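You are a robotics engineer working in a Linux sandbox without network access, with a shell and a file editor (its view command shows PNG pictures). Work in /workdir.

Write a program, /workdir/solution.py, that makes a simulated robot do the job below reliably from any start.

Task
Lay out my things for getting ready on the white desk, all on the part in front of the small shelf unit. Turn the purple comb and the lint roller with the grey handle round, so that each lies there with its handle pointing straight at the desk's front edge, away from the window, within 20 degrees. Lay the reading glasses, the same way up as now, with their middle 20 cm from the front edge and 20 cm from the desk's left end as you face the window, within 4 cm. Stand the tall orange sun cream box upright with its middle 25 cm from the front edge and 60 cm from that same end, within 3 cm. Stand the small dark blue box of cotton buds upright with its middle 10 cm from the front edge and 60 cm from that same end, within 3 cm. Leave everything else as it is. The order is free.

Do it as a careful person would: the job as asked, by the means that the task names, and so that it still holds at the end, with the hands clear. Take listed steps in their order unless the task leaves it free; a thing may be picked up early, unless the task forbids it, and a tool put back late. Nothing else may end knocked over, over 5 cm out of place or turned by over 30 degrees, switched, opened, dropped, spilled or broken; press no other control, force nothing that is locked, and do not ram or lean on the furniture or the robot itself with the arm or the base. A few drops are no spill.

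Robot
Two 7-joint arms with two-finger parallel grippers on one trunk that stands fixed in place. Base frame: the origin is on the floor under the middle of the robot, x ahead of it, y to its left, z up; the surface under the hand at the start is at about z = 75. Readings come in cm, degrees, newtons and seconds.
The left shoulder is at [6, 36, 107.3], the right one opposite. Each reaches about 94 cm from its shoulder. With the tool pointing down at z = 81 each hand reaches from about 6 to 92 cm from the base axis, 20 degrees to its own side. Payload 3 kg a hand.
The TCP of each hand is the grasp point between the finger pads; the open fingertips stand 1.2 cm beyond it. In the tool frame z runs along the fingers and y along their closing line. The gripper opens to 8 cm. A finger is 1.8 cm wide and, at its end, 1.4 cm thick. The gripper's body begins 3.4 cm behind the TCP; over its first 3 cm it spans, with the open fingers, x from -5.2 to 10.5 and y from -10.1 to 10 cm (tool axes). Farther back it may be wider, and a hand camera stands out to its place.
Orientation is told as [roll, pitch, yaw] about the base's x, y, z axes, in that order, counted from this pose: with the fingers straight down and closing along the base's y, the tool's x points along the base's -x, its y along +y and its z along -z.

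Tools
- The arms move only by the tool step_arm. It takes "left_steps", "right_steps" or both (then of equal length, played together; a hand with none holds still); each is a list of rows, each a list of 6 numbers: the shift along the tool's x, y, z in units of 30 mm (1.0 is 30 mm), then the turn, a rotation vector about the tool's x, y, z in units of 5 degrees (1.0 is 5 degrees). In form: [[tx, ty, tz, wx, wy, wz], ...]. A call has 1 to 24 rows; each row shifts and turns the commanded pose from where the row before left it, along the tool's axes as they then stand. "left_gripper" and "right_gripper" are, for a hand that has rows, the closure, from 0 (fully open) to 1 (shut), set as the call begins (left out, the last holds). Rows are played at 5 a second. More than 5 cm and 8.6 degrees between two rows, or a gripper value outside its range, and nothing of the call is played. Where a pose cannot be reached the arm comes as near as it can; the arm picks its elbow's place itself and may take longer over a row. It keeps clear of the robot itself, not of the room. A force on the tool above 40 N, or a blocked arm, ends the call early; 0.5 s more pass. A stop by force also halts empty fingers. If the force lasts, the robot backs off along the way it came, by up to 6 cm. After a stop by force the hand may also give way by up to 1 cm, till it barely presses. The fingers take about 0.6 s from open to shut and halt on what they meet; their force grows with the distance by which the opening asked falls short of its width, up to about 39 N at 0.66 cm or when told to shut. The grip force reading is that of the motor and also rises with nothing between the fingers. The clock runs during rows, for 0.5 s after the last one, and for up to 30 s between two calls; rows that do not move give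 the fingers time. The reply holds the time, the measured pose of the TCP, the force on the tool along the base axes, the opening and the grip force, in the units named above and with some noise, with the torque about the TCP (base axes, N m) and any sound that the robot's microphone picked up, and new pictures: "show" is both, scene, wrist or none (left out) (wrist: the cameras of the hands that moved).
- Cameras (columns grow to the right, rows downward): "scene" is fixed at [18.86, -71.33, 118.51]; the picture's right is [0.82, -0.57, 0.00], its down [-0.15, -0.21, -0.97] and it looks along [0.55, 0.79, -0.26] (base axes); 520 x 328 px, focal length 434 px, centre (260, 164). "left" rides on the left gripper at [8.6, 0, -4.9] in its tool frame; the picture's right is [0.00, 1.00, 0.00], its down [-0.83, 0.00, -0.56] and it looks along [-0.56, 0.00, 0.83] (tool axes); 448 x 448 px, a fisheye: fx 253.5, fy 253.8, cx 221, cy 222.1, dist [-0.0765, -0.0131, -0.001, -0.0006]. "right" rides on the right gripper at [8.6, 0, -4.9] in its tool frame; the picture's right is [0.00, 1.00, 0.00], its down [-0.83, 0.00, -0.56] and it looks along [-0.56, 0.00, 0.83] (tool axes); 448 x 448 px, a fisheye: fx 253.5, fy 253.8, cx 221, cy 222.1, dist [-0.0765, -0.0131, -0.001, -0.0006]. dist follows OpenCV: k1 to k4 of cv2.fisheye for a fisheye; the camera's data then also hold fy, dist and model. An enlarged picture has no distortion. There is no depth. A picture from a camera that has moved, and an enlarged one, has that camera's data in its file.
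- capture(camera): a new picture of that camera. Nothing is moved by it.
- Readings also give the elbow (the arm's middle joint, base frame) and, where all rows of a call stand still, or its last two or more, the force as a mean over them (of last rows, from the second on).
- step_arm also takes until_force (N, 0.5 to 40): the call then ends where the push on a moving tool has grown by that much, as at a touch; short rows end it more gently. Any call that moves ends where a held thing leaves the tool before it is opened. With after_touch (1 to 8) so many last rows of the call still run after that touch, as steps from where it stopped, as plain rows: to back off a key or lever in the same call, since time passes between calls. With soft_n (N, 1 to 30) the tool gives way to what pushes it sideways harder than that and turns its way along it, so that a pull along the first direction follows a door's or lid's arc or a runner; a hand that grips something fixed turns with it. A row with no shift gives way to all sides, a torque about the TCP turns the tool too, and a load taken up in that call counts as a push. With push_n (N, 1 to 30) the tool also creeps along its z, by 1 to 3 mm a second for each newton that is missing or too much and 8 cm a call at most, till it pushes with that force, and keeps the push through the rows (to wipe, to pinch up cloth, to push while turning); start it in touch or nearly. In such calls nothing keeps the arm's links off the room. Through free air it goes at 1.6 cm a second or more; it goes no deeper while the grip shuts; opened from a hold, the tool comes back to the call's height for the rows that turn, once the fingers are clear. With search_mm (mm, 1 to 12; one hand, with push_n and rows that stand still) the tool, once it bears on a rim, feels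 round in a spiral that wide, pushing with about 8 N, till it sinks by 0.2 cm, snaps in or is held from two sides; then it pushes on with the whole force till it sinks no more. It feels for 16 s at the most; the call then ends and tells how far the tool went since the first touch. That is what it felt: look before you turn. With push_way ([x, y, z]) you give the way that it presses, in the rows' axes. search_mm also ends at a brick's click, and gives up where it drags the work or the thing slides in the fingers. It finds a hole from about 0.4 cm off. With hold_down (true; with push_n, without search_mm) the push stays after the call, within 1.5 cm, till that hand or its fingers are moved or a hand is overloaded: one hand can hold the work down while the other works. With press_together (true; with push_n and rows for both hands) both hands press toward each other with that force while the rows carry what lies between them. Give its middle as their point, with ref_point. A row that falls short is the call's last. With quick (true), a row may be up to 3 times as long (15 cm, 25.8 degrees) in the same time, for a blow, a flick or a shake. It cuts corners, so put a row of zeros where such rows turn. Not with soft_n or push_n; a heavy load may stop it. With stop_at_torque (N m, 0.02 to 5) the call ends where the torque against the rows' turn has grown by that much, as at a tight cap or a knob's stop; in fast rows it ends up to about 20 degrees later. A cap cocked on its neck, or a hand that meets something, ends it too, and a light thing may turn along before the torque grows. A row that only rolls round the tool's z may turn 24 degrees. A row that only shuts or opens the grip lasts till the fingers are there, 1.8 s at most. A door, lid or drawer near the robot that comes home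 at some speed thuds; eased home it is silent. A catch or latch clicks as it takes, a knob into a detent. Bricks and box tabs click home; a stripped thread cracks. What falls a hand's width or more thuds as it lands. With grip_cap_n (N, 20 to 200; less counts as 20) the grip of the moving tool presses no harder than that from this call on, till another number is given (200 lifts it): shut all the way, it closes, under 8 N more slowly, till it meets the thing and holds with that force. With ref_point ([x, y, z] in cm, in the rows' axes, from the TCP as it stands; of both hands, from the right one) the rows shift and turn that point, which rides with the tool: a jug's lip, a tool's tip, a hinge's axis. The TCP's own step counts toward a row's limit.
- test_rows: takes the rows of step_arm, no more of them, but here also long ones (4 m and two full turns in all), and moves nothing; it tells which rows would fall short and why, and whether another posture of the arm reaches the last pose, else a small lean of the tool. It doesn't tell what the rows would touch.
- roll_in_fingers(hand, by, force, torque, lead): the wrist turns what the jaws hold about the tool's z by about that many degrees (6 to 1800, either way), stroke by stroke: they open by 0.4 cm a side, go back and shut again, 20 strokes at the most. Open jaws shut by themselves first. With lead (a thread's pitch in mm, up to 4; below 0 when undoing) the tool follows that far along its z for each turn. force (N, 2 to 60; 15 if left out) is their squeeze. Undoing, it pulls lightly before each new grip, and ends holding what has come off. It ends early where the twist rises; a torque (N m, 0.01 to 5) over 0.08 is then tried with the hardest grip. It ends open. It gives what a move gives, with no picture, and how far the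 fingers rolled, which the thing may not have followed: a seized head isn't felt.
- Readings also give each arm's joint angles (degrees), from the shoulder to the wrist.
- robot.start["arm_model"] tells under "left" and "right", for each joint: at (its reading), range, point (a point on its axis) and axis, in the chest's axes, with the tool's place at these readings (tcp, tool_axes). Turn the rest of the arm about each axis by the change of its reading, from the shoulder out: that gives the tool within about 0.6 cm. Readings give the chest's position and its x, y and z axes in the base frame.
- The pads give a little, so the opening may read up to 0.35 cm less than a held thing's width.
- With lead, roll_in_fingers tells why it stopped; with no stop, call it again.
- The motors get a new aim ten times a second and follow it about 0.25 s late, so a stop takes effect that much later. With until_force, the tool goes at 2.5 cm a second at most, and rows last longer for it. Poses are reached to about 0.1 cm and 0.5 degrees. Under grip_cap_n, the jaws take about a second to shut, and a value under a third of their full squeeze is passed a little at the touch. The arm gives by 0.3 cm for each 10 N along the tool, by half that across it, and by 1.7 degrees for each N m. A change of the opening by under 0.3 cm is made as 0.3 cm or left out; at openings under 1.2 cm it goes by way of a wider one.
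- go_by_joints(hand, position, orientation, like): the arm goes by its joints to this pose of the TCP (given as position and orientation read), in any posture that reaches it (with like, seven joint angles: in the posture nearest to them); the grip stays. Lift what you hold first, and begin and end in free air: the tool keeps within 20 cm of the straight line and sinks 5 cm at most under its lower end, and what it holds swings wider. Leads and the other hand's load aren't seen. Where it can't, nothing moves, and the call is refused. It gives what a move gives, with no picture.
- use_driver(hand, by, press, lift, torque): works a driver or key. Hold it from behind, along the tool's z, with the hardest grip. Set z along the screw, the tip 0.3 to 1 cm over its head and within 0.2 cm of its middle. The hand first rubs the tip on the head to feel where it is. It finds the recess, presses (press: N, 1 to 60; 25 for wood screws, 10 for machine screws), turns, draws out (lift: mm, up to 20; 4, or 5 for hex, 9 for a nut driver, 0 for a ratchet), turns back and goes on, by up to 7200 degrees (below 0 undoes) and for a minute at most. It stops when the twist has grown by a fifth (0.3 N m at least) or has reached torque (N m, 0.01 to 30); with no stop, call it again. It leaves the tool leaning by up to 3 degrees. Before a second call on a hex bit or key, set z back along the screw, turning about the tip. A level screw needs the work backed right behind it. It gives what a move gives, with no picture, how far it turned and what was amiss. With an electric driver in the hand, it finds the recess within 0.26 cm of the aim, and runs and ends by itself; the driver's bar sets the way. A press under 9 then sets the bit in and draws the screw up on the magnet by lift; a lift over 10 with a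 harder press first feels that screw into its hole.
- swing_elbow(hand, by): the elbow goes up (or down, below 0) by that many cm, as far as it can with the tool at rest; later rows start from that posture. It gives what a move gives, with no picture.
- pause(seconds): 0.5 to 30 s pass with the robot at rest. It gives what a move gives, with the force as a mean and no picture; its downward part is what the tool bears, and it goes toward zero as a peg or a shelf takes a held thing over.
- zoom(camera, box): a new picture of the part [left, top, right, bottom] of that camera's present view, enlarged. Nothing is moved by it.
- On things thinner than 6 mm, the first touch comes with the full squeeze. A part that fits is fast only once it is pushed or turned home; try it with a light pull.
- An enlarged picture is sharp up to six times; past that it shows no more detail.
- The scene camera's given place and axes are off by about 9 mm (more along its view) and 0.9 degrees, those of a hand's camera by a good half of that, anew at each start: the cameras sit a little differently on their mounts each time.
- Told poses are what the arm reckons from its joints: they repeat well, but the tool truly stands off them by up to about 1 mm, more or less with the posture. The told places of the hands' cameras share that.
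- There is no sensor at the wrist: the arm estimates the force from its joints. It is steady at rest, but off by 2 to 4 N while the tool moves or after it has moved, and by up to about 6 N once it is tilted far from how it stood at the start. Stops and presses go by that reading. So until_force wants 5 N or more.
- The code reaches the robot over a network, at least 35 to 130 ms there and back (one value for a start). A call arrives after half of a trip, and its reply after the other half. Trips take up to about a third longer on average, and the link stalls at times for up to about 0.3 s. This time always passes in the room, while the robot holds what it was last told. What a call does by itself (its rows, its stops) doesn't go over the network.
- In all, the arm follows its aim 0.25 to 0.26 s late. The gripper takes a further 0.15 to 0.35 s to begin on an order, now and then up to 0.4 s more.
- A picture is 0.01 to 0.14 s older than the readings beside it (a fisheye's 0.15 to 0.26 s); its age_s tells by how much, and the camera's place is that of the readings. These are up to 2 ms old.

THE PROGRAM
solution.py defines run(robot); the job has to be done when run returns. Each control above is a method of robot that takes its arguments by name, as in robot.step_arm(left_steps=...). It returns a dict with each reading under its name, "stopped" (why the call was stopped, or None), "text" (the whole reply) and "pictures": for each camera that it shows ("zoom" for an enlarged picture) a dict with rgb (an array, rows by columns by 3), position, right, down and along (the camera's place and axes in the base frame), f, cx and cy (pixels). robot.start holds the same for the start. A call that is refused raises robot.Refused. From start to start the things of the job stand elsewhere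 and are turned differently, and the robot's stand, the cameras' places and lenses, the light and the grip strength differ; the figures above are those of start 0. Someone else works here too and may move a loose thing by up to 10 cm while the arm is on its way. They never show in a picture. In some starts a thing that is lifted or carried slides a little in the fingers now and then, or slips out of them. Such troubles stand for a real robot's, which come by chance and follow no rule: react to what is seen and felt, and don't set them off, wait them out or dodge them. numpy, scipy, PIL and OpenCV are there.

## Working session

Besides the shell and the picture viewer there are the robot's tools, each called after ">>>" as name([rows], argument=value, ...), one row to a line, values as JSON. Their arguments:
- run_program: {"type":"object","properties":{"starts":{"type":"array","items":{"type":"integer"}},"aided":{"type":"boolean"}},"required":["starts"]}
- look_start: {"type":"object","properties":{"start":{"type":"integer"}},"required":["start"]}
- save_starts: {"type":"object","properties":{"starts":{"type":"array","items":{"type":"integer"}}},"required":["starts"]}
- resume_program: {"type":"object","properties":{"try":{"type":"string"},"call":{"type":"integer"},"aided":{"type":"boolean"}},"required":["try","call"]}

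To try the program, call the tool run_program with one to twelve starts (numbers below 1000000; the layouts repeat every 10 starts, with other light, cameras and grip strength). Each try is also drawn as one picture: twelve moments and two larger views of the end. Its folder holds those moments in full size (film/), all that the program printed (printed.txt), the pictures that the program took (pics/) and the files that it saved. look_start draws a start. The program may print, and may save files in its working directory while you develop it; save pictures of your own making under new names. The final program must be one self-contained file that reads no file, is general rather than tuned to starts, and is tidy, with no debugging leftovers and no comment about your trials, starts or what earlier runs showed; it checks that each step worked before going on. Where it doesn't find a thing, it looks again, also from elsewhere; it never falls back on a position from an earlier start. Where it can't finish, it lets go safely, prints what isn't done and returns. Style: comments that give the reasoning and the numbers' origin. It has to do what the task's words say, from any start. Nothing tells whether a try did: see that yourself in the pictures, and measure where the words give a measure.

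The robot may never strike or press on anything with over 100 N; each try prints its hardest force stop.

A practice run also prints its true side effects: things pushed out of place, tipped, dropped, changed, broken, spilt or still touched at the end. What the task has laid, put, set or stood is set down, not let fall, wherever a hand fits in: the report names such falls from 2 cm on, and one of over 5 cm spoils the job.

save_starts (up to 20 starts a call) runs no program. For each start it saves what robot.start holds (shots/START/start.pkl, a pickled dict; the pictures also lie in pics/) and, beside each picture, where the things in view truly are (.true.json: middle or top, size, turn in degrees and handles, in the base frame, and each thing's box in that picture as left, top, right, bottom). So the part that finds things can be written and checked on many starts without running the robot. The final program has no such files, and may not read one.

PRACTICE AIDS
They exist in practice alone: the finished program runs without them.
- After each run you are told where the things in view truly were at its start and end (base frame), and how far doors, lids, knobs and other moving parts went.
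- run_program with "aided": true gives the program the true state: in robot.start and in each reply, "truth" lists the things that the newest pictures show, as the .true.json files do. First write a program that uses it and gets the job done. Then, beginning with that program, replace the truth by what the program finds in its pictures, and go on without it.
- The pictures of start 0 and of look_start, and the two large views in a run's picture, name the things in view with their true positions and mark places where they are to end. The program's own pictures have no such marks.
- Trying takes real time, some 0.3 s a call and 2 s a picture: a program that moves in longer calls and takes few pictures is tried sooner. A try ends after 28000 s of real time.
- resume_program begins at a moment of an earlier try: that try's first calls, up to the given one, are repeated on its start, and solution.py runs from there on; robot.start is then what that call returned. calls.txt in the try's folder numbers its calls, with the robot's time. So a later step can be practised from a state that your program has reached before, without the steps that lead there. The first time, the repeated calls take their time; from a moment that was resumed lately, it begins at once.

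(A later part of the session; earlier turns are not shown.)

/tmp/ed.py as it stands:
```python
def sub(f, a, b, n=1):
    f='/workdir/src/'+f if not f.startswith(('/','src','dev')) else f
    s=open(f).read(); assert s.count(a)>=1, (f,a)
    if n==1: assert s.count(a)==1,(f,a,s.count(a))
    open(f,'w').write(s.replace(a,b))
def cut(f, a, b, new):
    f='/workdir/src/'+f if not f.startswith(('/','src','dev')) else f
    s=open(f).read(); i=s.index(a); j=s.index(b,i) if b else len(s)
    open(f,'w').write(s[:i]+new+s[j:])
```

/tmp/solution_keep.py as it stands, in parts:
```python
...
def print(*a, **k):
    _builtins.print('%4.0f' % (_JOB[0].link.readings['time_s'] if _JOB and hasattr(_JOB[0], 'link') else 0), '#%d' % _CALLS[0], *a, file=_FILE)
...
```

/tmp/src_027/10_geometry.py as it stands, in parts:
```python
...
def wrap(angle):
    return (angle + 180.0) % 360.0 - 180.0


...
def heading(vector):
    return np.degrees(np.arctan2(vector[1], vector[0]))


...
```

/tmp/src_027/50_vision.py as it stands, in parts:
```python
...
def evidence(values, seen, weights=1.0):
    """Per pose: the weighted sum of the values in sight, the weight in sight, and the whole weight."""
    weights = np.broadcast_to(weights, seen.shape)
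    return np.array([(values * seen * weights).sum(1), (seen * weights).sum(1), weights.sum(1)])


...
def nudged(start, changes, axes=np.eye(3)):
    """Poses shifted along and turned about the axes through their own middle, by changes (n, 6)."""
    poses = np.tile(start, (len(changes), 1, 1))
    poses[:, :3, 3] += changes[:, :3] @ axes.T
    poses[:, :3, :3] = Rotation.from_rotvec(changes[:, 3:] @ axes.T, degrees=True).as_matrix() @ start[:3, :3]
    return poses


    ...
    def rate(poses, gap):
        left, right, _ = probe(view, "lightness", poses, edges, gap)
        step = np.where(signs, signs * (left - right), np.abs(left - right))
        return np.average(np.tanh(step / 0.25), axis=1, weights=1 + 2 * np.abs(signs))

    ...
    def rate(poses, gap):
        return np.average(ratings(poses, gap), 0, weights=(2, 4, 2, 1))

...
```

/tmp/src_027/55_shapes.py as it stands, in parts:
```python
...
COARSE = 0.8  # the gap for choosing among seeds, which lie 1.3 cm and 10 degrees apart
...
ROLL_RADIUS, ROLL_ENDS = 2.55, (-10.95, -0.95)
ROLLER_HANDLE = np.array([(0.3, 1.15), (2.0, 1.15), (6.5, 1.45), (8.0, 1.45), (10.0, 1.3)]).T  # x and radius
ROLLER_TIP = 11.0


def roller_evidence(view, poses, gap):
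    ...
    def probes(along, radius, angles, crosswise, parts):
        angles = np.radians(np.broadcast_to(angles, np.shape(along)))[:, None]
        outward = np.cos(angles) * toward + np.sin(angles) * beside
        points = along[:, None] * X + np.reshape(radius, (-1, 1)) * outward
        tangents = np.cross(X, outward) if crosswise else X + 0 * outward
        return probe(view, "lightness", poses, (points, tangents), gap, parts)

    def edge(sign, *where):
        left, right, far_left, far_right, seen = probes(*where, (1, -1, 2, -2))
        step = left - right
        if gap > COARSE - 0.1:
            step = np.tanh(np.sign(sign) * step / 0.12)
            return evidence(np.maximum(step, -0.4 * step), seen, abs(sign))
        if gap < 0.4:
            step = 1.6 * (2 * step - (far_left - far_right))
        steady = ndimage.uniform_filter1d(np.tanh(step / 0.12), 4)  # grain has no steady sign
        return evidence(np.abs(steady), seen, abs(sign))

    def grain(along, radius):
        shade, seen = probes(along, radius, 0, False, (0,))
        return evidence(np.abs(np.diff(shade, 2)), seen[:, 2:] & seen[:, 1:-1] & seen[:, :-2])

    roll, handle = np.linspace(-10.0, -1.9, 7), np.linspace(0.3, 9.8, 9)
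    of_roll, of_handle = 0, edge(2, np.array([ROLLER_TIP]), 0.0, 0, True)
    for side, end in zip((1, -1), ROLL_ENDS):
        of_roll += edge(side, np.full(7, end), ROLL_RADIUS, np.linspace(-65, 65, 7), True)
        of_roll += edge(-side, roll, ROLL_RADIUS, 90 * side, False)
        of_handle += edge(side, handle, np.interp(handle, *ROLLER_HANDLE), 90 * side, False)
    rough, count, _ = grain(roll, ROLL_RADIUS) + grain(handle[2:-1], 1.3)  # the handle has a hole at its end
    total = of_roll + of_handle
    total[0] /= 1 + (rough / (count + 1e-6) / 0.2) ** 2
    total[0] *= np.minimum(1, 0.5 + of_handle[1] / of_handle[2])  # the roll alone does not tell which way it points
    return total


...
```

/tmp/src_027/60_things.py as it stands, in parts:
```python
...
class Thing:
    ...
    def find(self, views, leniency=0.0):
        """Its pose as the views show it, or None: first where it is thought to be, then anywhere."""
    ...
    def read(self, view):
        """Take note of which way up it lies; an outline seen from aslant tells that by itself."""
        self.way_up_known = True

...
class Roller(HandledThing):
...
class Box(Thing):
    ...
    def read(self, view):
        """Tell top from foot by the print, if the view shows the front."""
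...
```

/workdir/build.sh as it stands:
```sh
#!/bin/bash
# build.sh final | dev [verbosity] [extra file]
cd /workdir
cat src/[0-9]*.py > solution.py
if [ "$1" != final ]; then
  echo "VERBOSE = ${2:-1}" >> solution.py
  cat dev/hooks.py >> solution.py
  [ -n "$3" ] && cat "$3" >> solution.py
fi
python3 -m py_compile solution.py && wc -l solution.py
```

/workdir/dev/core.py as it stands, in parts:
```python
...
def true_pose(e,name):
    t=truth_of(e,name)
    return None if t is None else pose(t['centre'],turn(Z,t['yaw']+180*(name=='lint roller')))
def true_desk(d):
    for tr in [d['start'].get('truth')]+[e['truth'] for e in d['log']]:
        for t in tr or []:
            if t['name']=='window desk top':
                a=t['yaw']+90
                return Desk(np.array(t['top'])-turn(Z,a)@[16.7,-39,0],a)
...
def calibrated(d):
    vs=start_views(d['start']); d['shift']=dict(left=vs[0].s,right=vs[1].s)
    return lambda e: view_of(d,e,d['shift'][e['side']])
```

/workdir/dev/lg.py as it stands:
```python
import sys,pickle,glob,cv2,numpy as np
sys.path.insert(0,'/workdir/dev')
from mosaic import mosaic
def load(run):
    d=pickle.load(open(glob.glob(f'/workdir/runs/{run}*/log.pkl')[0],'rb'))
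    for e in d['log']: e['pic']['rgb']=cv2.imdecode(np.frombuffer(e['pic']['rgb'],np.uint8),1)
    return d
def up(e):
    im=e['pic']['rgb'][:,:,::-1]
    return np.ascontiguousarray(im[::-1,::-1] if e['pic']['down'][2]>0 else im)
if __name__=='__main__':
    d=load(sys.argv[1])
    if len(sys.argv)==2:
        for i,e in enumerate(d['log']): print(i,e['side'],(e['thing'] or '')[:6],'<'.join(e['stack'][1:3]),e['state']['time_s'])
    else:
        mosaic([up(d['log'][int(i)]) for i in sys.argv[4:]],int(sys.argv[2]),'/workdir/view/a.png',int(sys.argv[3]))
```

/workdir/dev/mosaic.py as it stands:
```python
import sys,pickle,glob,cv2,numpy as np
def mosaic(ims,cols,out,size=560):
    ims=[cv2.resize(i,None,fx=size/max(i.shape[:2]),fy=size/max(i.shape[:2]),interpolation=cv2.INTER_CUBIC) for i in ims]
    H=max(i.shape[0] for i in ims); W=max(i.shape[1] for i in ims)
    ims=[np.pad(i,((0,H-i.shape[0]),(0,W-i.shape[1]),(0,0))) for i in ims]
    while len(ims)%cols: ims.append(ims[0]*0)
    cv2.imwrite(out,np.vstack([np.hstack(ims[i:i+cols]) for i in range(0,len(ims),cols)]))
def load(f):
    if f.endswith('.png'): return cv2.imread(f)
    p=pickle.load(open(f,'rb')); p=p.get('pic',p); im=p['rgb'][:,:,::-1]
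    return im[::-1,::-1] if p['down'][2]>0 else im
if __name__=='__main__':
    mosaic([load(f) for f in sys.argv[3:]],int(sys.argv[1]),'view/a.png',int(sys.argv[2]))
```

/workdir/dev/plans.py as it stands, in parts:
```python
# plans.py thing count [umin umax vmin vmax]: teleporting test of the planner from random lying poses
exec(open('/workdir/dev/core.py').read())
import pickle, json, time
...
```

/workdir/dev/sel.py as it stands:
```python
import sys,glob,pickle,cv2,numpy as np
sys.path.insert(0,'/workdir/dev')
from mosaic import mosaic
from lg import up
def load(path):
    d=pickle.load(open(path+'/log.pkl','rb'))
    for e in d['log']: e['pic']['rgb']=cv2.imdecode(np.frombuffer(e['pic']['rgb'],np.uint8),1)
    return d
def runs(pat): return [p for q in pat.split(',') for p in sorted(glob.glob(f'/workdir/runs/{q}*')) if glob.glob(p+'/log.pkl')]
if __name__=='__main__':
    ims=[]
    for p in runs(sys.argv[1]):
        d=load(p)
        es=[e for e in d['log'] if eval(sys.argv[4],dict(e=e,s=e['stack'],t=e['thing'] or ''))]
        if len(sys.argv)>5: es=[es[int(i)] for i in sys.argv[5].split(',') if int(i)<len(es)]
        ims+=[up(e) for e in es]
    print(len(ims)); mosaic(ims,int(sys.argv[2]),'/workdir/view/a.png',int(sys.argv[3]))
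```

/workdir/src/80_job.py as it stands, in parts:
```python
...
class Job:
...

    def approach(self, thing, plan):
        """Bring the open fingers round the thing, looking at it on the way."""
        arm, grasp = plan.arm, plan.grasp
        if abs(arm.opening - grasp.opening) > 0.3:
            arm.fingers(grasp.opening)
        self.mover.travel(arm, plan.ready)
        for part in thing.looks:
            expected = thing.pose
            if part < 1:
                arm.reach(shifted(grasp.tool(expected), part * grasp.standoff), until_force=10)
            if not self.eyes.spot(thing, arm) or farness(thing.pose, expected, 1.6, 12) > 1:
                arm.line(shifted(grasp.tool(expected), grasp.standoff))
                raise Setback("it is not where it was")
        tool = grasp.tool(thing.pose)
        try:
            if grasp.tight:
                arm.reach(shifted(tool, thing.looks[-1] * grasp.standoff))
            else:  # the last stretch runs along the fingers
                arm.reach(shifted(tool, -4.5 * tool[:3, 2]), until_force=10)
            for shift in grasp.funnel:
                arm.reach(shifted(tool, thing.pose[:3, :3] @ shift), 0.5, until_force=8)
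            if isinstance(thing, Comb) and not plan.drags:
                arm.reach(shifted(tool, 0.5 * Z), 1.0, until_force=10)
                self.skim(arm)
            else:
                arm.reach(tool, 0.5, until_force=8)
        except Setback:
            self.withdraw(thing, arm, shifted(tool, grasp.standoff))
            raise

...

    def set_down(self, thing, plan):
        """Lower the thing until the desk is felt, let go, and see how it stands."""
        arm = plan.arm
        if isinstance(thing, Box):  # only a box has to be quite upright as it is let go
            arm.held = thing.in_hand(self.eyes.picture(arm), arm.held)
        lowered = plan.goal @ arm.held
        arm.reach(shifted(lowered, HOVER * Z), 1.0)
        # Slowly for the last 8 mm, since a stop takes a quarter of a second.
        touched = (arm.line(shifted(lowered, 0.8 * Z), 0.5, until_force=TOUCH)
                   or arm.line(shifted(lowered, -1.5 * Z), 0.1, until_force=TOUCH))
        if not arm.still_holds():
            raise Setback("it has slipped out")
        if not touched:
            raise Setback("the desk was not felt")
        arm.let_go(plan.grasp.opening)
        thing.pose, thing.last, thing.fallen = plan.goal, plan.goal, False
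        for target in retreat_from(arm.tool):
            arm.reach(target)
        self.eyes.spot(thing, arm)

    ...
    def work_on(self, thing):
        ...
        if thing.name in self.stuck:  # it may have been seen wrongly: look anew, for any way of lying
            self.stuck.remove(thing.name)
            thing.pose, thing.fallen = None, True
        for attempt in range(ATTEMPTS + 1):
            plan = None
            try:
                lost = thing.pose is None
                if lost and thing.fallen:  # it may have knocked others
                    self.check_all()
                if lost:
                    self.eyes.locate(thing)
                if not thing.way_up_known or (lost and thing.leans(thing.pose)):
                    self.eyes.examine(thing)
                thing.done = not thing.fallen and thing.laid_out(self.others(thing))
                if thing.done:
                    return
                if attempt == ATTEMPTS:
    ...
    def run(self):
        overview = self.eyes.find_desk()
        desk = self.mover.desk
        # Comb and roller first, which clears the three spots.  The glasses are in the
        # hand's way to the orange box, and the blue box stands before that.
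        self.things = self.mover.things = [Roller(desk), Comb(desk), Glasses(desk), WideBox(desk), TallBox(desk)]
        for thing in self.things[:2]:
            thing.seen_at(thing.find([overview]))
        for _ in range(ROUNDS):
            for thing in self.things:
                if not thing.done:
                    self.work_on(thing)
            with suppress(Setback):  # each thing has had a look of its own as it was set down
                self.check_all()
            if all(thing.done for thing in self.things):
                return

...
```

View /workdir/view/m28.png

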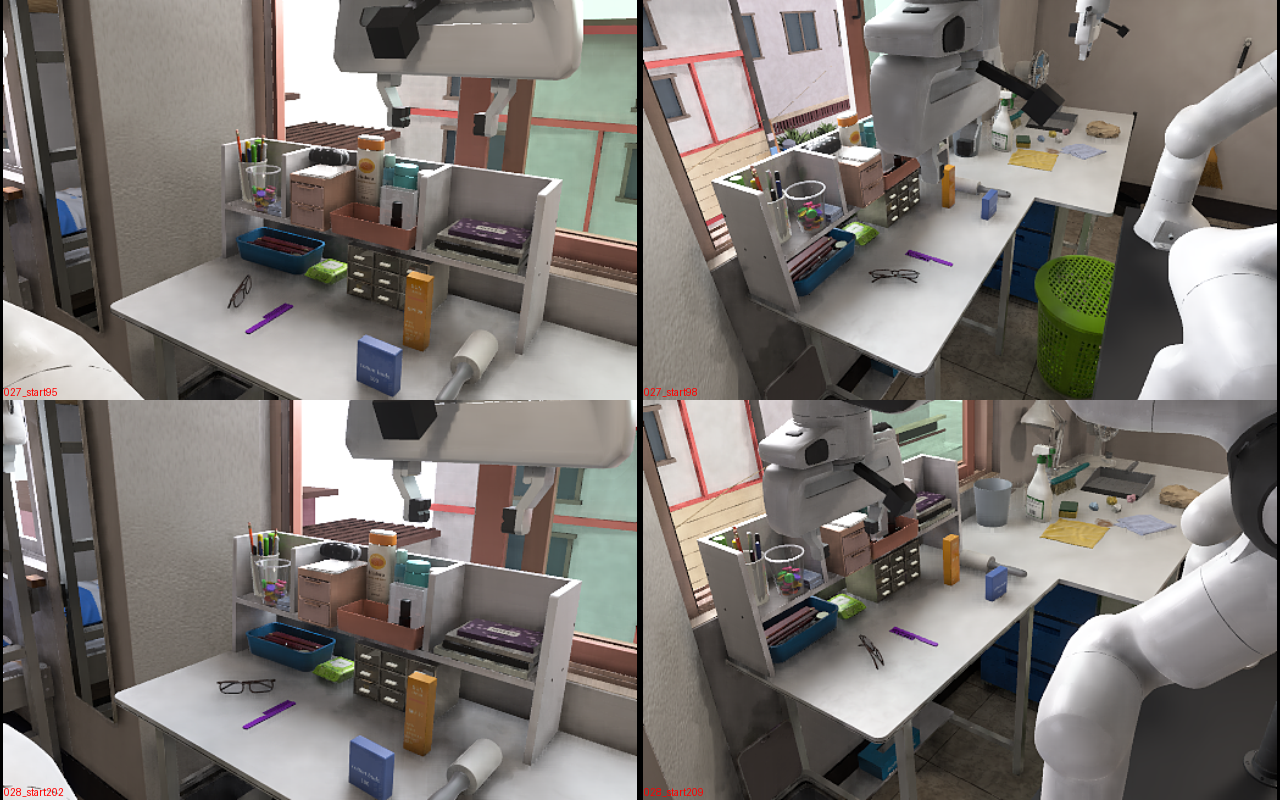

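```bash
cd /workdir; for r in 027_start95 027_start98 028_start203 028_start208 028_start209; do echo == $r; ls runs/$r/pics | grep png | grep -v ^000 | sed 's/.png//' | tr '\n' ' '; echo; done
python3 - <<'E'
from PIL import Image, ImageDraw
import glob,os
W=208
rows=[]
for r,sl in (('028_start203',slice(0,6)),('028_start208',slice(4,10)),('028_start209',slice(0,6))):
    rows.append([f for f in sorted(glob.glob(f'/workdir/runs/{r}/pics/*.png')) if not os.path.basename(f).startswith('000')][sl])
im=Image.new('RGB',(6*W,4*W))
for r,fs in enumerate(rows):
    for c,f in enumerate(fs):
        p=Image.open(f).convert('RGB').resize((W,W)); ImageDraw.Draw(p).text((2,2),f.split('/')[3][-3:]+' '+os.path.basename(f),fill=(255,255,0)); im.paste(p,(c*W,r*W))
# glasses: at the start and at the end
for c,(r,k,box) in enumerate((('027_start95','11',(210,262,270,322)),('027_start98','11',(222,245,286,309)),('028_start202','11',(213,255,277,319)),('028_start209','11',(200,220,264,284)))):
    f=sorted(glob.glob(f'/workdir/runs/{r}/film/{k}_*.png'))[0]
    p=Image.open(f).convert('RGB').crop(box).resize((W,W),Image.BICUBIC); ImageDraw.Draw(p).text((2,2),r,fill=(255,0,0)); im.paste(p,(c*W,3*W))
im.save('/workdir/view/m28b.png')
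E
```

```text
== 027_start95
005_right 010_right 014_right 028_right 030_zoom 032_right 035_zoom 038_right 041_zoom 047_right 051_right 069_right 073_right 077_right 095_right 097_right 099_right 101_zoom 109_left 112_left 133_left 140_left 142_left 148_left 163_right 165_right 167_zoom 169_right 172_zoom 175_zoom 183_left 192_left 198_left 231_right 238_left 240_zoom 245_left 248_left 262_left 271_zoom 275_left 277_zoom 285_zoom 288_right 298_right 306_zoom 310_right 312_right 314_zoom 316_zoom 319_zoom 321_zoom 
== 027_start98
005_left 012_right 015_right 037_right 039_zoom 043_right 045_right 049_right 051_right 055_right 057_right 061_right 063_right 067_right 069_right 074_right 078_right 095_right 101_right 105_right 123_right 130_left 134_left 150_left 152_left 154_zoom 156_left 158_zoom 163_zoom 169_left 202_right 208_left 210_zoom 217_left 220_left 234_left 243_zoom 247_left 249_zoom 255_zoom 258_left 268_left 276_zoom 281_left 283_left 285_zoom 287_zoom 289_zoom 291_zoom 
== 028_start203
005_right 013_right 016_right 024_right 026_zoom 030_right 032_zoom 036_right 038_zoom 042_right 044_right 048_right 052_right 055_right 064_right 071_right 074_right 091_right 100_left 103_left 122_left 129_left 132_left 136_left 153_left 158_left 160_zoom 167_left 170_left 184_left 193_zoom 198_left 200_zoom 208_zoom 211_right 221_right 230_zoom 234_right 236_right 238_zoom 240_zoom 242_zoom 245_zoom 
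== 028_start208
005_right 010_right 014_right 033_right 038_right 041_right 053_right 063_left 066_left 085_left 092_left 095_left 099_left 117_left 122_left 124_zoom 131_left 134_left 149_left 158_zoom 163_left 165_zoom 170_zoom 174_left 184_left 193_zoom 197_left 199_left 201_zoom 203_zoom 206_zoom 208_zoom 
== 028_start209
005_right 010_right 014_right 023_right 029_right 033_right 050_right 056_right 059_right 076_right 079_right 081_right 083_zoom 091_left 094_left 116_left 123_right 131_left 149_left 154_right 157_zoom 165_left 168_left 182_left 191_zoom 198_right 200_zoom 205_zoom 208_right 219_right 227_zoom 232_right 234_right 236_zoom 238_zoom 240_zoom 242_zoom 
```

View /workdir/view/m28b.png

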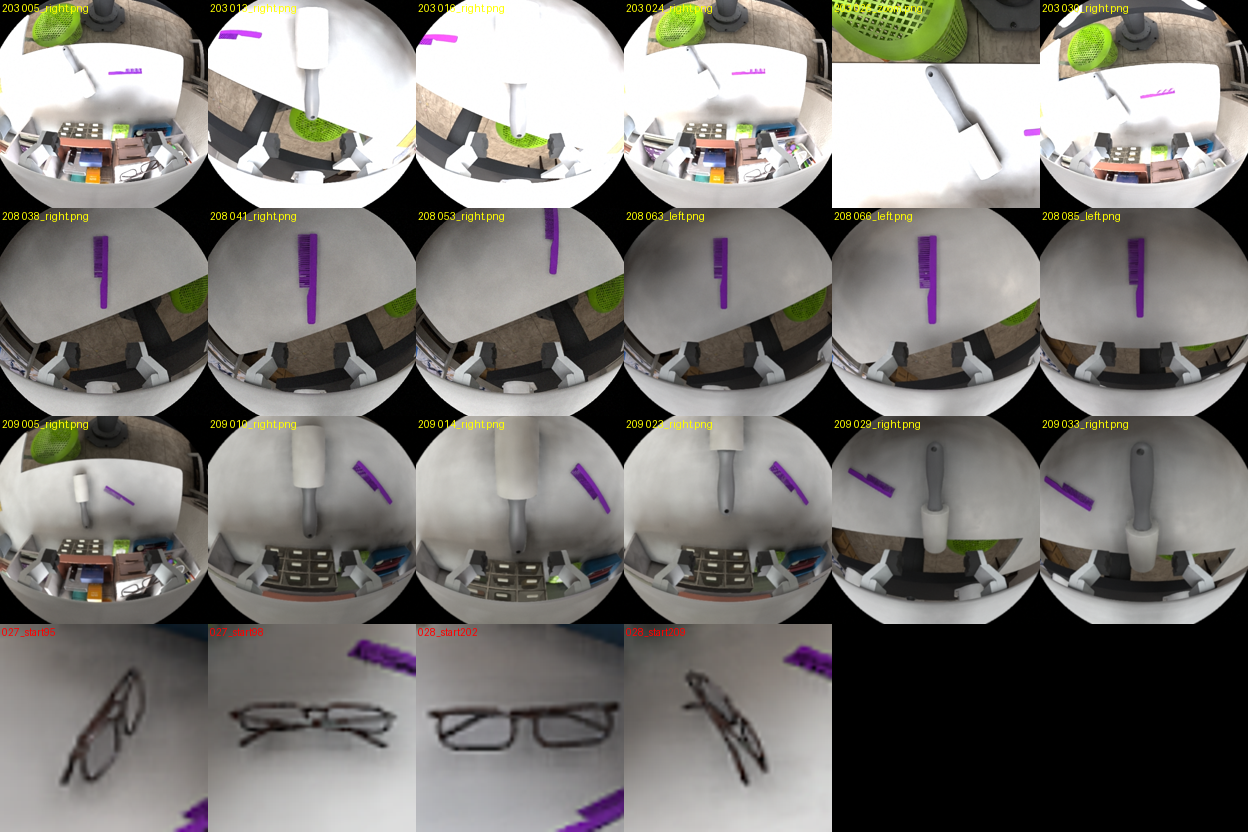

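```bash
cd /workdir; cat dev/core.py | head -60; cat runs/028_start203/pics/016_right.json | head -c 700; echo; python3 - <<'E'
from PIL import Image, ImageDraw
import glob,os
W=208
fs=[f for f in sorted(glob.glob('/workdir/runs/028_start203/pics/*.png')) if not os.path.basename(f).startswith('000')]
fs=[fs[i] for i in (2,12,13,14,15,16)]
im=Image.new('RGB',(6*W,W))
for c,f in enumerate(fs):
    p=Image.open(f).convert('RGB').resize((W,W)); ImageDraw.Draw(p).text((2,2),os.path.basename(f),fill=(255,0,0)); im.paste(p,(c*W,0))
im.save('/workdir/view/m28c.png')
E
```

```text
import sys,glob
sys.path.insert(0,'/workdir/dev')
exec(''.join(open(f).read() for f in sorted(glob.glob('/workdir/src/[0-9]*.py'))))
from sel import load, runs, up
from mosaic import mosaic
np.set_printoptions(precision=2, suppress=True, linewidth=200)
class FakeRobot:
    def __init__(s,start): s.start=start
def view_of(d,e,error=None):
    link=Link(FakeRobot(d['start'])); link.readings=e['state']
    arm=Arm(link,e['side']); arm.camera_shift=error
    v=View(e['pic'],arm); v.arm=arm
    return v
def truth_of(e,name):
    name={'blue box of cotton buds':'blue cotton bud box'}.get(name,name)
    return next((t for t in e['truth'] or [] if t['name']==name),None)
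def true_pose(e,name):
    t=truth_of(e,name)
    return None if t is None else pose(t['centre'],turn(Z,t['yaw']+180*(name=='lint roller')))
def true_desk(d):
    for tr in [d['start'].get('truth')]+[e['truth'] for e in d['log']]:
        for t in tr or []:
            if t['name']=='window desk top':
                a=t['yaw']+90
                return Desk(np.array(t['top'])-turn(Z,a)@[16.7,-39,0],a)
def draw(v,pts,col=(0,0,255),im=None,k=2):
    im=cv2.resize(v.rgb[:,:,::-1],None,fx=k,fy=k,interpolation=cv2.INTER_CUBIC) if im is None else im
    for p in v.project(pts).reshape(-1,2): cv2.circle(im,tuple((((p+0.5)*k-0.5)*8).round().astype(int).clip(-99999,99999).tolist()),10,col,-1,cv2.LINE_AA,3)
    return im
def start_views(st):
    d=dict(start=st); vs=[]
    for side in ('left','right'):
        e=dict(pic=st['pictures'][side],side=side,state=st)
        r,s=camera_shift(view_of(d,e)); vs.append(view_of(d,e,s)); vs[-1].r=r; vs[-1].s=s
    return vs
def calibrated(d):
    vs=start_views(d['start']); d['shift']=dict(left=vs[0].s,right=vs[1].s)
    return lambda e: view_of(d,e,d['shift'][e['side']])
{"position": [63.4, -6.71, 91.82], "right": [0.4586, -0.8887, -0.0042], "down": [-0.7355, -0.3822, 0.5594], "along": [-0.4987, -0.2534, -0.8289], "f": 253.5, "cx": 221.0, "cy": 222.1, "fy": 253.8, "dist": [-0.0765, -0.0131, -0.001, -0.0006], "model": "fisheye", "age_s": 0.179}
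```

View /workdir/view/m28c.png

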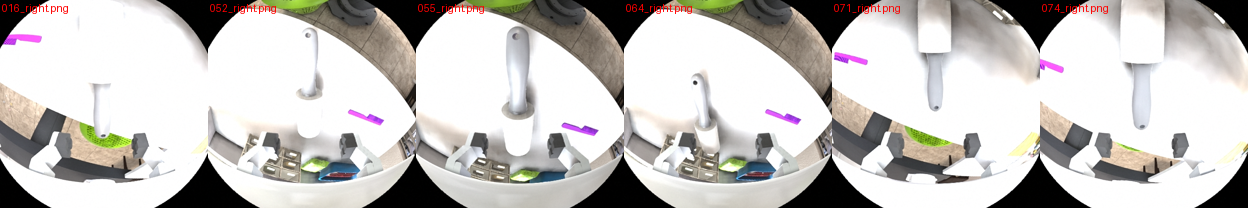

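>>> save_starts(starts=[301,302,303,304,305,306,307,308,309,310,311,312,313,314,315,316,317,318,319,320])

```text
shots/301: start.pkl, pics/000_scene.true.json, pics/000_right.true.json, pics/000_left.true.json
shots/302: start.pkl, pics/000_scene.true.json, pics/000_right.true.json, pics/000_left.true.json
shots/303: start.pkl, pics/000_scene.true.json, pics/000_right.true.json, pics/000_left.true.json
shots/304: start.pkl, pics/000_scene.true.json, pics/000_right.true.json, pics/000_left.true.json
shots/305: start.pkl, pics/000_scene.true.json, pics/000_right.true.json, pics/000_left.true.json
shots/306: start.pkl, pics/000_scene.true.json, pics/000_right.true.json, pics/000_left.true.json
shots/307: start.pkl, pics/000_scene.true.json, pics/000_right.true.json, pics/000_left.true.json
shots/308: start.pkl, pics/000_scene.true.json, pics/000_right.true.json, pics/000_left.true.json
shots/309: start.pkl, pics/000_scene.true.json, pics/000_right.true.json, pics/000_left.true.json
shots/310: start.pkl, pics/000_scene.true.json, pics/000_right.true.json, pics/000_left.true.json
shots/311: start.pkl, pics/000_scene.true.json, pics/000_right.true.json, pics/000_left.true.json
shots/312: start.pkl, pics/000_scene.true.json, pics/000_right.true.json, pics/000_left.true.json
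shots/313: start.pkl, pics/000_scene.true.json, pics/000_right.true.json, pics/000_left.true.json
shots/314: start.pkl, pics/000_scene.true.json, pics/000_right.true.json, pics/000_left.true.json
shots/315: start.pkl, pics/000_scene.true.json, pics/000_right.true.json, pics/000_left.true.json
shots/316: start.pkl, pics/000_scene.true.json, pics/000_right.true.json, pics/000_left.true.json
shots/317: start.pkl, pics/000_scene.true.json, pics/000_right.true.json, pics/000_left.true.json
shots/318: start.pkl, pics/000_scene.true.json, pics/000_right.true.json, pics/000_left.true.json
shots/319: start.pkl, pics/000_scene.true.json, pics/000_right.true.json, pics/000_left.true.json
shots/320: start.pkl, pics/000_scene.true.json, pics/000_right.true.json, pics/000_left.true.json
```

>>> save_starts(starts=[321,322,323,324,325,326,327,328,329,330,331,332,333,334,335,336,337,338,339,340])

```text
shots/321: start.pkl, pics/000_scene.true.json, pics/000_right.true.json, pics/000_left.true.json
shots/322: start.pkl, pics/000_scene.true.json, pics/000_right.true.json, pics/000_left.true.json
shots/323: start.pkl, pics/000_scene.true.json, pics/000_right.true.json, pics/000_left.true.json
shots/324: start.pkl, pics/000_scene.true.json, pics/000_right.true.json, pics/000_left.true.json
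shots/325: start.pkl, pics/000_scene.true.json, pics/000_right.true.json, pics/000_left.true.json
shots/326: start.pkl, pics/000_scene.true.json, pics/000_right.true.json, pics/000_left.true.json
shots/327: start.pkl, pics/000_scene.true.json, pics/000_right.true.json, pics/000_left.true.json
shots/328: start.pkl, pics/000_scene.true.json, pics/000_right.true.json, pics/000_left.true.json
shots/329: start.pkl, pics/000_scene.true.json, pics/000_right.true.json, pics/000_left.true.json
shots/330: start.pkl, pics/000_scene.true.json, pics/000_right.true.json, pics/000_left.true.json
shots/331: start.pkl, pics/000_scene.true.json, pics/000_right.true.json, pics/000_left.true.json
shots/332: start.pkl, pics/000_scene.true.json, pics/000_right.true.json, pics/000_left.true.json
shots/333: start.pkl, pics/000_scene.true.json, pics/000_right.true.json, pics/000_left.true.json
shots/334: start.pkl, pics/000_scene.true.json, pics/000_right.true.json, pics/000_left.true.json
shots/335: start.pkl, pics/000_scene.true.json, pics/000_right.true.json, pics/000_left.true.json
shots/336: start.pkl, pics/000_scene.true.json, pics/000_right.true.json, pics/000_left.true.json
shots/337: start.pkl, pics/000_scene.true.json, pics/000_right.true.json, pics/000_left.true.json
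shots/338: start.pkl, pics/000_scene.true.json, pics/000_right.true.json, pics/000_left.true.json
shots/339: start.pkl, pics/000_scene.true.json, pics/000_right.true.json, pics/000_left.true.json
shots/340: start.pkl, pics/000_scene.true.json, pics/000_right.true.json, pics/000_left.true.json
```

```bash
cd /workdir; cat dev/sel.py; cat > dev/expo.py <<'E'
import glob,os,re,numpy as np,cv2
rows={}
for f in glob.glob('/workdir/shots/*/pics/*.png')+glob.glob('/workdir/runs/*/pics/000_*.png'):
    if 'scene' in f: continue
    s=int(re.search(r'(\d+)/pics',f).group(1)); side='left' if 'left' in f else 'right'
    im=cv2.imread(f)[30:260,100:350]
    g=im.astype(float).mean(2)
    rows[s,side]=((im.min(2)>250).mean(),np.percentile(g,90),np.median(np.abs(g-cv2.GaussianBlur(g,(0,0),1))))
print(len(rows))
print('burnt',[(k,round(v[0],2)) for k,v in sorted(rows.items(),key=lambda r:-r[1][0])[:14]])
print('dark',[(k,round(v[1])) for k,v in sorted(rows.items(),key=lambda r:r[1][1])[:10]])
print('grain',[(k,round(v[2]/v[1]*100,1)) for k,v in sorted(rows.items(),key=lambda r:-r[1][2]/r[1][1])[:8]])
print(rows.get((203,'right')))
E
python3 dev/expo.py
```

```text
import sys,glob,pickle,cv2,numpy as np
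sys.path.insert(0,'/workdir/dev')
from mosaic import mosaic
from lg import up
def load(path):
    d=pickle.load(open(path+'/log.pkl','rb'))
    for e in d['log']: e['pic']['rgb']=cv2.imdecode(np.frombuffer(e['pic']['rgb'],np.uint8),1)
    return d
def runs(pat): return [p for q in pat.split(',') for p in sorted(glob.glob(f'/workdir/runs/{q}*')) if glob.glob(p+'/log.pkl')]
if __name__=='__main__':
    ims=[]
    for p in runs(sys.argv[1]):
        d=load(p)
        es=[e for e in d['log'] if eval(sys.argv[4],dict(e=e,s=e['stack'],t=e['thing'] or ''))]
        if len(sys.argv)>5: es=[es[int(i)] for i in sys.argv[5].split(',') if int(i)<len(es)]
        ims+=[up(e) for e in es]
    print(len(ims)); mosaic(ims,int(sys.argv[2]),'/workdir/view/a.png',int(sys.argv[3]))
286
burnt [((203, 'right'), np.float64(0.59)), ((85, 'right'), np.float64(0.33)), ((5, 'right'), np.float64(0.3)), ((38, 'right'), np.float64(0.29)), ((304, 'left'), np.float64(0.25)), ((95, 'left'), np.float64(0.12)), ((31, 'right'), np.float64(0.11)), ((98, 'right'), np.float64(0.1)), ((72, 'left'), np.float64(0.1)), ((5, 'left'), np.float64(0.07)), ((201, 'left'), np.float64(0.06)), ((84, 'left'), np.float64(0.04)), ((8, 'right'), np.float64(0.04)), ((41, 'left'), np.float64(0.03))]
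dark [((44, 'left'), 160), ((61, 'left'), 174), ((59, 'right'), 175), ((35, 'right'), 177), ((46, 'left'), 177), ((55, 'right'), 178), ((64, 'left'), 178), ((63, 'left'), 179), ((316, 'left'), 181), ((308, 'right'), 182)]
grain [((35, 'right'), np.float64(0.9)), ((338, 'left'), np.float64(0.8)), ((1, 'left'), np.float64(0.7)), ((61, 'right'), np.float64(0.7)), ((99, 'left'), np.float64(0.7)), ((2, 'left'), np.float64(0.7)), ((16, 'right'), np.float64(0.7)), ((70, 'right'), np.float64(0.7))]
(np.float64(0.5861739130434782), np.float64(255.0), np.float64(0.4391179714221636))
```

```bash
cd /workdir; ls -d runs/02[4-6]* | tr '\n' ' '; cat > dev/burn.py <<'E'
# roller finds on logged pictures, as they are and brightened; MODE picks the source
import sys
exec(open('/workdir/dev/core.py').read())
import collections
res=collections.defaultdict(list)
for p in runs(sys.argv[1]):
    d=load(p); mk=calibrated(d); desk=true_desk(d)
    es=[e for e in d['log'] if true_pose(e,'lint roller') is not None and e['thing']=='lint roller' and ('approach' in e['stack'] or 'set_down' in e['stack'])][:4]
    for e in es:
        t=true_pose(e,'lint roller'); raw=e['pic']['rgb'].copy()
        if t[2,3]>78: continue
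        for level in map(float,sys.argv[2].split(',')):
            g=1 if level==0 else level/np.percentile(raw[40:260,100:350].mean(2),60)
            e['pic']['rgb']=np.clip(raw*g,0,255).astype(np.uint8)
            v=mk(e); r=Roller(desk); r.pose=nudged(t,np.array([[.4,-.4,0,0,0,2.]]))[0]
            f=r.find([v])
            rt=r.rate([v])((t if f is None else f)[None],0.15)[0]
            err=None if f is None else (np.linalg.norm((f-t)[:2,3]),abs(wrap(heading(f[:3,0])-heading(t[:3,0]))))
            res[level].append((rt,err))
for level,rs in res.items():
    ok=[e for _,e in rs if e and e[0]<1.2 and e[1]<6]
    print(level,'n',len(rs),'ok',len(ok),'none',sum(e is None for _,e in rs),'wrong',[np.round(e,1).tolist() for _,e in rs if e and not(e[0]<1.2 and e[1]<6)],'rating p10/50',np.percentile([r for r,_ in rs],(10,50)).round(2),'err mean',np.mean(ok,0).round(2))
E
time python3 dev/burn.py 026 0,270,310,360
```

```text
runs/024_start77 runs/025_start77 runs/026_start83 runs/026_start84 runs/026_start85 runs/026_start86 runs/026_start87 runs/026_start88 runs/026_start89 runs/026_start90 0.0 n 28 ok 28 none 0 wrong [] rating p10/50 [0.66 0.78] err mean [0.23 0.54]
270.0 n 28 ok 25 none 3 wrong [] rating p10/50 [0.45 0.7 ] err mean [0.18 0.4 ]
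310.0 n 28 ok 23 none 4 wrong [[48.9, 45.9]] rating p10/50 [0.41 0.6 ] err mean [0.2  0.49]
360.0 n 28 ok 16 none 9 wrong [[54.5, 48.7], [48.9, 45.9], [34.4, 92.5]] rating p10/50 [0.27 0.51] err mean [0.2  0.51]
real	1m6.382s
user	1m5.984s
sys	0m0.588s
```

```bash
cd /workdir; python3 - <<'E'
exec(open('/tmp/ed.py').read())
sub('55_shapes.py','''ROLLER_TIP = 11.0
''','''ROLLER_TIP = 11.0
BURNT_OUT = np.log(3 * 252 + 30)  # the lightness from which a picture shows nothing but white
''')
sub('55_shapes.py','''    def edge(sign, *where):
        left, right, far_left, far_right, seen = probes(*where, (1, -1, 2, -2))
        step = left - right
        if gap > COARSE - 0.1:
            step = np.tanh(np.sign(sign) * step / 0.12)
            return evidence(np.maximum(step, -0.4 * step), seen, abs(sign))
        if gap < 0.4:
            step = 1.6 * (2 * step - (far_left - far_right))
        steady = ndimage.uniform_filter1d(np.tanh(step / 0.12), 4)  # grain has no steady sign
        return evidence(np.abs(steady), seen, abs(sign))
''','''    def edge(sign, *where, white=False):
        left, right, far_left, far_right, seen = probes(*where, (1, -1, 2, -2))
        step = left - right
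        if gap > COARSE - 0.1:
            step = np.tanh(np.sign(sign) * step / 0.12)
            shows = np.maximum(step, -0.4 * step)
        else:
            if gap < 0.4:
                step = 1.6 * (2 * step - (far_left - far_right))
            shows = np.abs(ndimage.uniform_filter1d(np.tanh(step / 0.12), 4))  # grain has no steady sign
        burnt = white * (np.minimum(left, right) > BURNT_OUT)  # speaks neither for nor against a white edge
        return evidence(np.maximum(shows, 0.4 * burnt), seen, abs(sign))
''')
sub('55_shapes.py','''np.linspace(-65, 65, 7), True)
        of_roll += edge(-side, roll, ROLL_RADIUS, 90 * side, False)
''','''np.linspace(-65, 65, 7), True, white=True)
        of_roll += edge(-side, roll, ROLL_RADIUS, 90 * side, False, white=True)
''')
E
time python3 dev/burn.py 026 0,270,310,360
```

```text
0.0 n 28 ok 28 none 0 wrong [] rating p10/50 [0.66 0.78] err mean [0.23 0.54]
270.0 n 28 ok 28 none 0 wrong [] rating p10/50 [0.53 0.71] err mean [0.21 0.55]
310.0 n 28 ok 28 none 0 wrong [] rating p10/50 [0.49 0.66] err mean [0.25 0.59]
360.0 n 28 ok 27 none 0 wrong [[22.0, 176.4]] rating p10/50 [0.49 0.58] err mean [0.28 0.62]
real	1m5.170s
user	1m4.865s
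sys	0m0.532s
```

```bash
cd /workdir; cat > dev/burn2.py <<'E'
import sys
exec(open('/workdir/dev/core.py').read())
import collections
res=collections.defaultdict(list); NEW=BURNT_OUT
for p in runs(sys.argv[1]):
    d=load(p); mk=calibrated(d); desk=true_desk(d)
    es=[e for e in d['log'] if true_pose(e,'lint roller') is not None and 'find_desk' in e['stack']][-1:]
    es+=[e for e in d['log'] if true_pose(e,'lint roller') is not None and 'check_all' in e['stack'] and e['pic'].get('model')=='fisheye'][:1]
    for e in es:
        t=true_pose(e,'lint roller'); raw=e['pic']['rgb'].copy()
        for level in (0,270,320):
            g=1 if level==0 else level/np.percentile(raw[80:220,100:350].mean(2),60)
            e['pic']['rgb']=np.clip(raw*g,0,255).astype(np.uint8)
            for name,BURNT_OUT in (('old',99),('new',NEW)):
                v=mk(e); r=Roller(desk); f=r.find([v],0.12)
                rt=0 if f is None else r.rate([v])(f[None],0.15)[0]
                err=None if f is None else (np.linalg.norm((f-t)[:2,3]),abs(wrap(heading(f[:3,0])-heading(t[:3,0]))))
                res[level,name].append((rt,err))
for level,rs in res.items():
    good=lambda e: e and e[0]<1.6 and e[1]<10
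    print(level,'n',len(rs),'ok',sum(bool(good(e)) for _,e in rs),'ok&>least',sum(bool(good(e)) and r>.52 for r,e in rs),'none',sum(e is None for _,e in rs),'wrong',[(round(float(r),2),round(float(e[0]))) for r,e in rs if e and not good(e)])
E
(python3 dev/burn2.py 026_start83,026_start84,026_start85,026_start86 > /tmp/b1.txt &  python3 dev/burn2.py 026_start87,026_start88,026_start89,026_start90 > /tmp/b2.txt; wait); cat /tmp/b1.txt /tmp/b2.txt
```

```text
(0, 'old') n 8 ok 8 ok&>least 8 none 0 wrong []
(0, 'new') n 8 ok 8 ok&>least 8 none 0 wrong []
(270, 'old') n 8 ok 8 ok&>least 7 none 0 wrong []
(270, 'new') n 8 ok 8 ok&>least 8 none 0 wrong []
(320, 'old') n 8 ok 6 ok&>least 6 none 1 wrong [(0.45, 44)]
(320, 'new') n 8 ok 6 ok&>least 6 none 0 wrong [(0.55, 39), (0.52, 41)]
(0, 'old') n 8 ok 8 ok&>least 8 none 0 wrong []
(0, 'new') n 8 ok 8 ok&>least 8 none 0 wrong []
(270, 'old') n 8 ok 8 ok&>least 8 none 0 wrong []
(270, 'new') n 8 ok 8 ok&>least 8 none 0 wrong []
(320, 'old') n 8 ok 6 ok&>least 5 none 1 wrong [(0.61, 51)]
(320, 'new') n 8 ok 7 ok&>least 7 none 0 wrong [(0.52, 13)]
```

```bash
cd /workdir; ./build.sh final; awk 'length>120{print FILENAME": "FNR": "length}' solution.py; python3 /tmp/unused.py | head -1; rm -rf /tmp/src_029; cp -r src /tmp/src_029; grep -n -A16 "def edge(sign" solution.py
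```

```text
2136 solution.py
unused []
861:    def edge(sign, *where, white=False):
862-        left, right, far_left, far_right, seen = probes(*where, (1, -1, 2, -2))
863-        step = left - right
864-        if gap > COARSE - 0.1:
865-            step = np.tanh(np.sign(sign) * step / 0.12)
866-            shows = np.maximum(step, -0.4 * step)
867-        else:
868-            if gap < 0.4:
869-                step = 1.6 * (2 * step - (far_left - far_right))
870-            shows = np.abs(ndimage.uniform_filter1d(np.tanh(step / 0.12), 4))  # grain has no steady sign
871-        burnt = white * (np.minimum(left, right) > BURNT_OUT)  # speaks neither for nor against a white edge
872-        return evidence(np.maximum(shows, 0.4 * burnt), seen, abs(sign))
873-
874-    def grain(along, radius):
875-        shade, seen = probes(along, radius, 0, False, (0,))
876-        return evidence(np.abs(np.diff(shade, 2)), seen[:, 2:] & seen[:, 1:-1] & seen[:, :-2])
877-
```

>>> run_program(starts=[203,304], aided=false)

```text
start 203: the program ran to its end; ended at 236 s after 162 calls; force stops 0; side effects: none; picture: runs/031_start203/film.png
truly, at the start (base frame, cm): purple comb middle [57.9, 9.0, 75.2], turned -85.0 degrees; window desk top top [63.5, 0.0, 75.0], turned -90.0 degrees; lint roller middle [57.3, -9.7, 77.6], turned 28.0 degrees; reading glasses middle [80.2, 10.3, 103.9], turned -60.0 degrees; orange sun cream box middle [86.2, -2.7, 97.5], turned -90.0 degrees; blue cotton bud box middle [83.1, -3.6, 94.3], turned -90.0 degrees; white compact middle [82.5, 7.7, 102.1], turned -83.0 degrees; green game counter middle [81.2, 27.2, 95.0], turned -128.0 degrees; purple game counter middle [81.7, 25.3, 94.3], turned -77.0 degrees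; pink game counter middle [83.2, 24.0, 94.9], turned -82.0 degrees; upper pink drawer middle [84.1, 9.0, 96.8], slid to 0.0 (shut 0.0, open 9.0); clear plastic cup middle [83.3, 25.8, 95.0], turned -90.0 degrees; nail polish cap middle [83.7, -10.3, 96.6], turned -90.0 degrees; pink game counter middle [83.0, 24.2, 93.2], turned -82.0 degrees; yellow game counter middle [83.5, 27.7, 94.6], turned -82.0 degrees; yellow game counter middle [82.3, 24.8, 91.9], turned -89.0 degrees
truly, at the end (base frame, cm): purple comb middle [62.8, 7.8, 75.2], turned 179.0 degrees; window desk top top [63.5, 0.0, 75.0], turned -90.0 degrees; lint roller middle [63.7, -32.6, 77.6], turned -1.0 degrees; reading glasses middle [66.0, 19.5, 76.4], turned -23.0 degrees; orange sun cream box middle [71.2, -21.0, 82.1], turned -90.0 degrees; blue cotton bud box middle [56.3, -21.2, 78.9], turned -96.0 degrees
truly, parts that move: upper pink drawer slides from 0 (shut) to 90 (open) mm: 0 at the start, 0 to 0 on the way, 0 at the end; black hair clip jaw turns from 0 (shut) to 55 (open) degrees: -0 at the start, -0 to -0 on the way, -0 at the end; brown hair clip jaw turns from 0 (shut) to 55 (open) degrees: -0 at the start, -0 to -0 on the way, -0 at the end; black hair clip jaw turns from 0 (shut) to 55 (open) degrees: -0 at the start, -0 to -0 on the way, -0 at the end; black hair clip jaw turns from 0 (shut) to 55 (open) degrees: -0 at the start, -0 to -0 on the way, -0 at the end; top centre organiser drawer slides from 0 (shut) to 85 (open) mm: 0 at the start, 0 to 0 on the way, 0 at the end; bottom centre organiser drawer slides from 0 (shut) to 85 (open) mm: 0 at the start, 0 to 0 on the way, 0 at the end; middle centre organiser drawer slides from 0 (shut) to 85 (open) mm: 0 at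 the start, 0 to 0 on the way, 0 at the end
All five things are laid out.

start 304: the program ran to its end; ended at 449 s after 285 calls; force stops 0; side effects: none; picture: runs/031_start304/film.png
truly, at the start (base frame, cm): purple comb middle [65.0, 13.0, 75.2], turned 0.0 degrees; window desk top top [68.5, 5.0, 75.0], turned -90.0 degrees; lint roller middle [60.6, 2.4, 77.6], turned -145.0 degrees; reading glasses middle [85.2, 15.3, 103.9], turned -60.0 degrees; orange sun cream box middle [91.3, 2.3, 97.5], turned -90.0 degrees; blue cotton bud box middle [88.2, 1.4, 94.3], turned -90.0 degrees; green game counter middle [86.2, 32.2, 95.0], turned -128.0 degrees; orange pencil middle [90.2, 39.7, 99.5], turned -90.0 degrees; purple game counter middle [86.7, 30.3, 94.3], turned -77.0 degrees; blue ballpoint pen middle [89.8, 36.6, 97.4], turned -90.0 degrees; black ballpoint pen middle [89.7, 38.0, 96.8], turned -90.0 degrees; clear plastic cup middle [88.3, 30.8, 95.0], turned -90.0 degrees; pink game counter middle [88.2, 28.9, 94.9], turned -82.0 degrees; black ballpoint pen middle [91.4, 35.3, 97.9], turned -90.0 degrees; white compact middle [87.5, 12.7, 102.1], turned -83.0 degrees; pink game counter middle [88.0, 29.2, 93.2], turned -82.0 degrees
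truly, at the end (base frame, cm): purple comb middle [67.7, 12.9, 75.2], turned -180.0 degrees; window desk top top [68.5, 5.0, 75.0], turned -90.0 degrees; lint roller middle [70.2, -27.6, 77.6], turned 1.0 degrees; reading glasses middle [71.6, 24.0, 76.4], turned -42.0 degrees; orange sun cream box middle [76.7, -15.8, 82.1], turned -88.0 degrees; blue cotton bud box middle [61.7, -16.1, 78.9], turned -91.0 degrees
truly, parts that move: brown hair clip jaw turns from 0 (shut) to 55 (open) degrees: -0 at the start, -0 to -0 on the way, -0 at the end; black hair clip jaw turns from 0 (shut) to 55 (open) degrees: -0 at the start, -0 to -0 on the way, -0 at the end; upper pink drawer slides from 0 (shut) to 90 (open) mm: 0 at the start, 0 to 0 on the way, 0 at the end; black hair clip jaw turns from 0 (shut) to 55 (open) degrees: -0 at the start, -0 to -0 on the way, -0 at the end; lower pink drawer slides from 0 (shut) to 90 (open) mm: 0 at the start, 0 to 0 on the way, 0 at the end; brown binder clip jaw turns from 0 (shut) to 35 (open) degrees: -0 at the start, -0 to -0 on the way, -0 at the end; bottom left organiser drawer slides from 0 (shut) to 85 (open) mm: 0 at the start, 0 to 0 on the way, 0 at the end; middle left organiser drawer slides from 0 (shut) to 85 (open) mm: 0 at the start, 0 to 0 on the way, 0 at the end
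lint roller: the right hand fell short by 0.0 cm (stopped in row 5 (right hand): the held thing left the tool; the commanded pose is now the measured one)
lint roller: the right arm was stopped: stopped (right hand): the held thing left the tool; the commanded pose is now the measured one
purple comb: the left arm was stopped: stopped (left hand): the held thing left the tool; the commanded pose is now the measured one
purple comb: the right arm was stopped: stopped (right hand): the held thing left the tool; the commanded pose is now the measured one
All five things are laid out.
```

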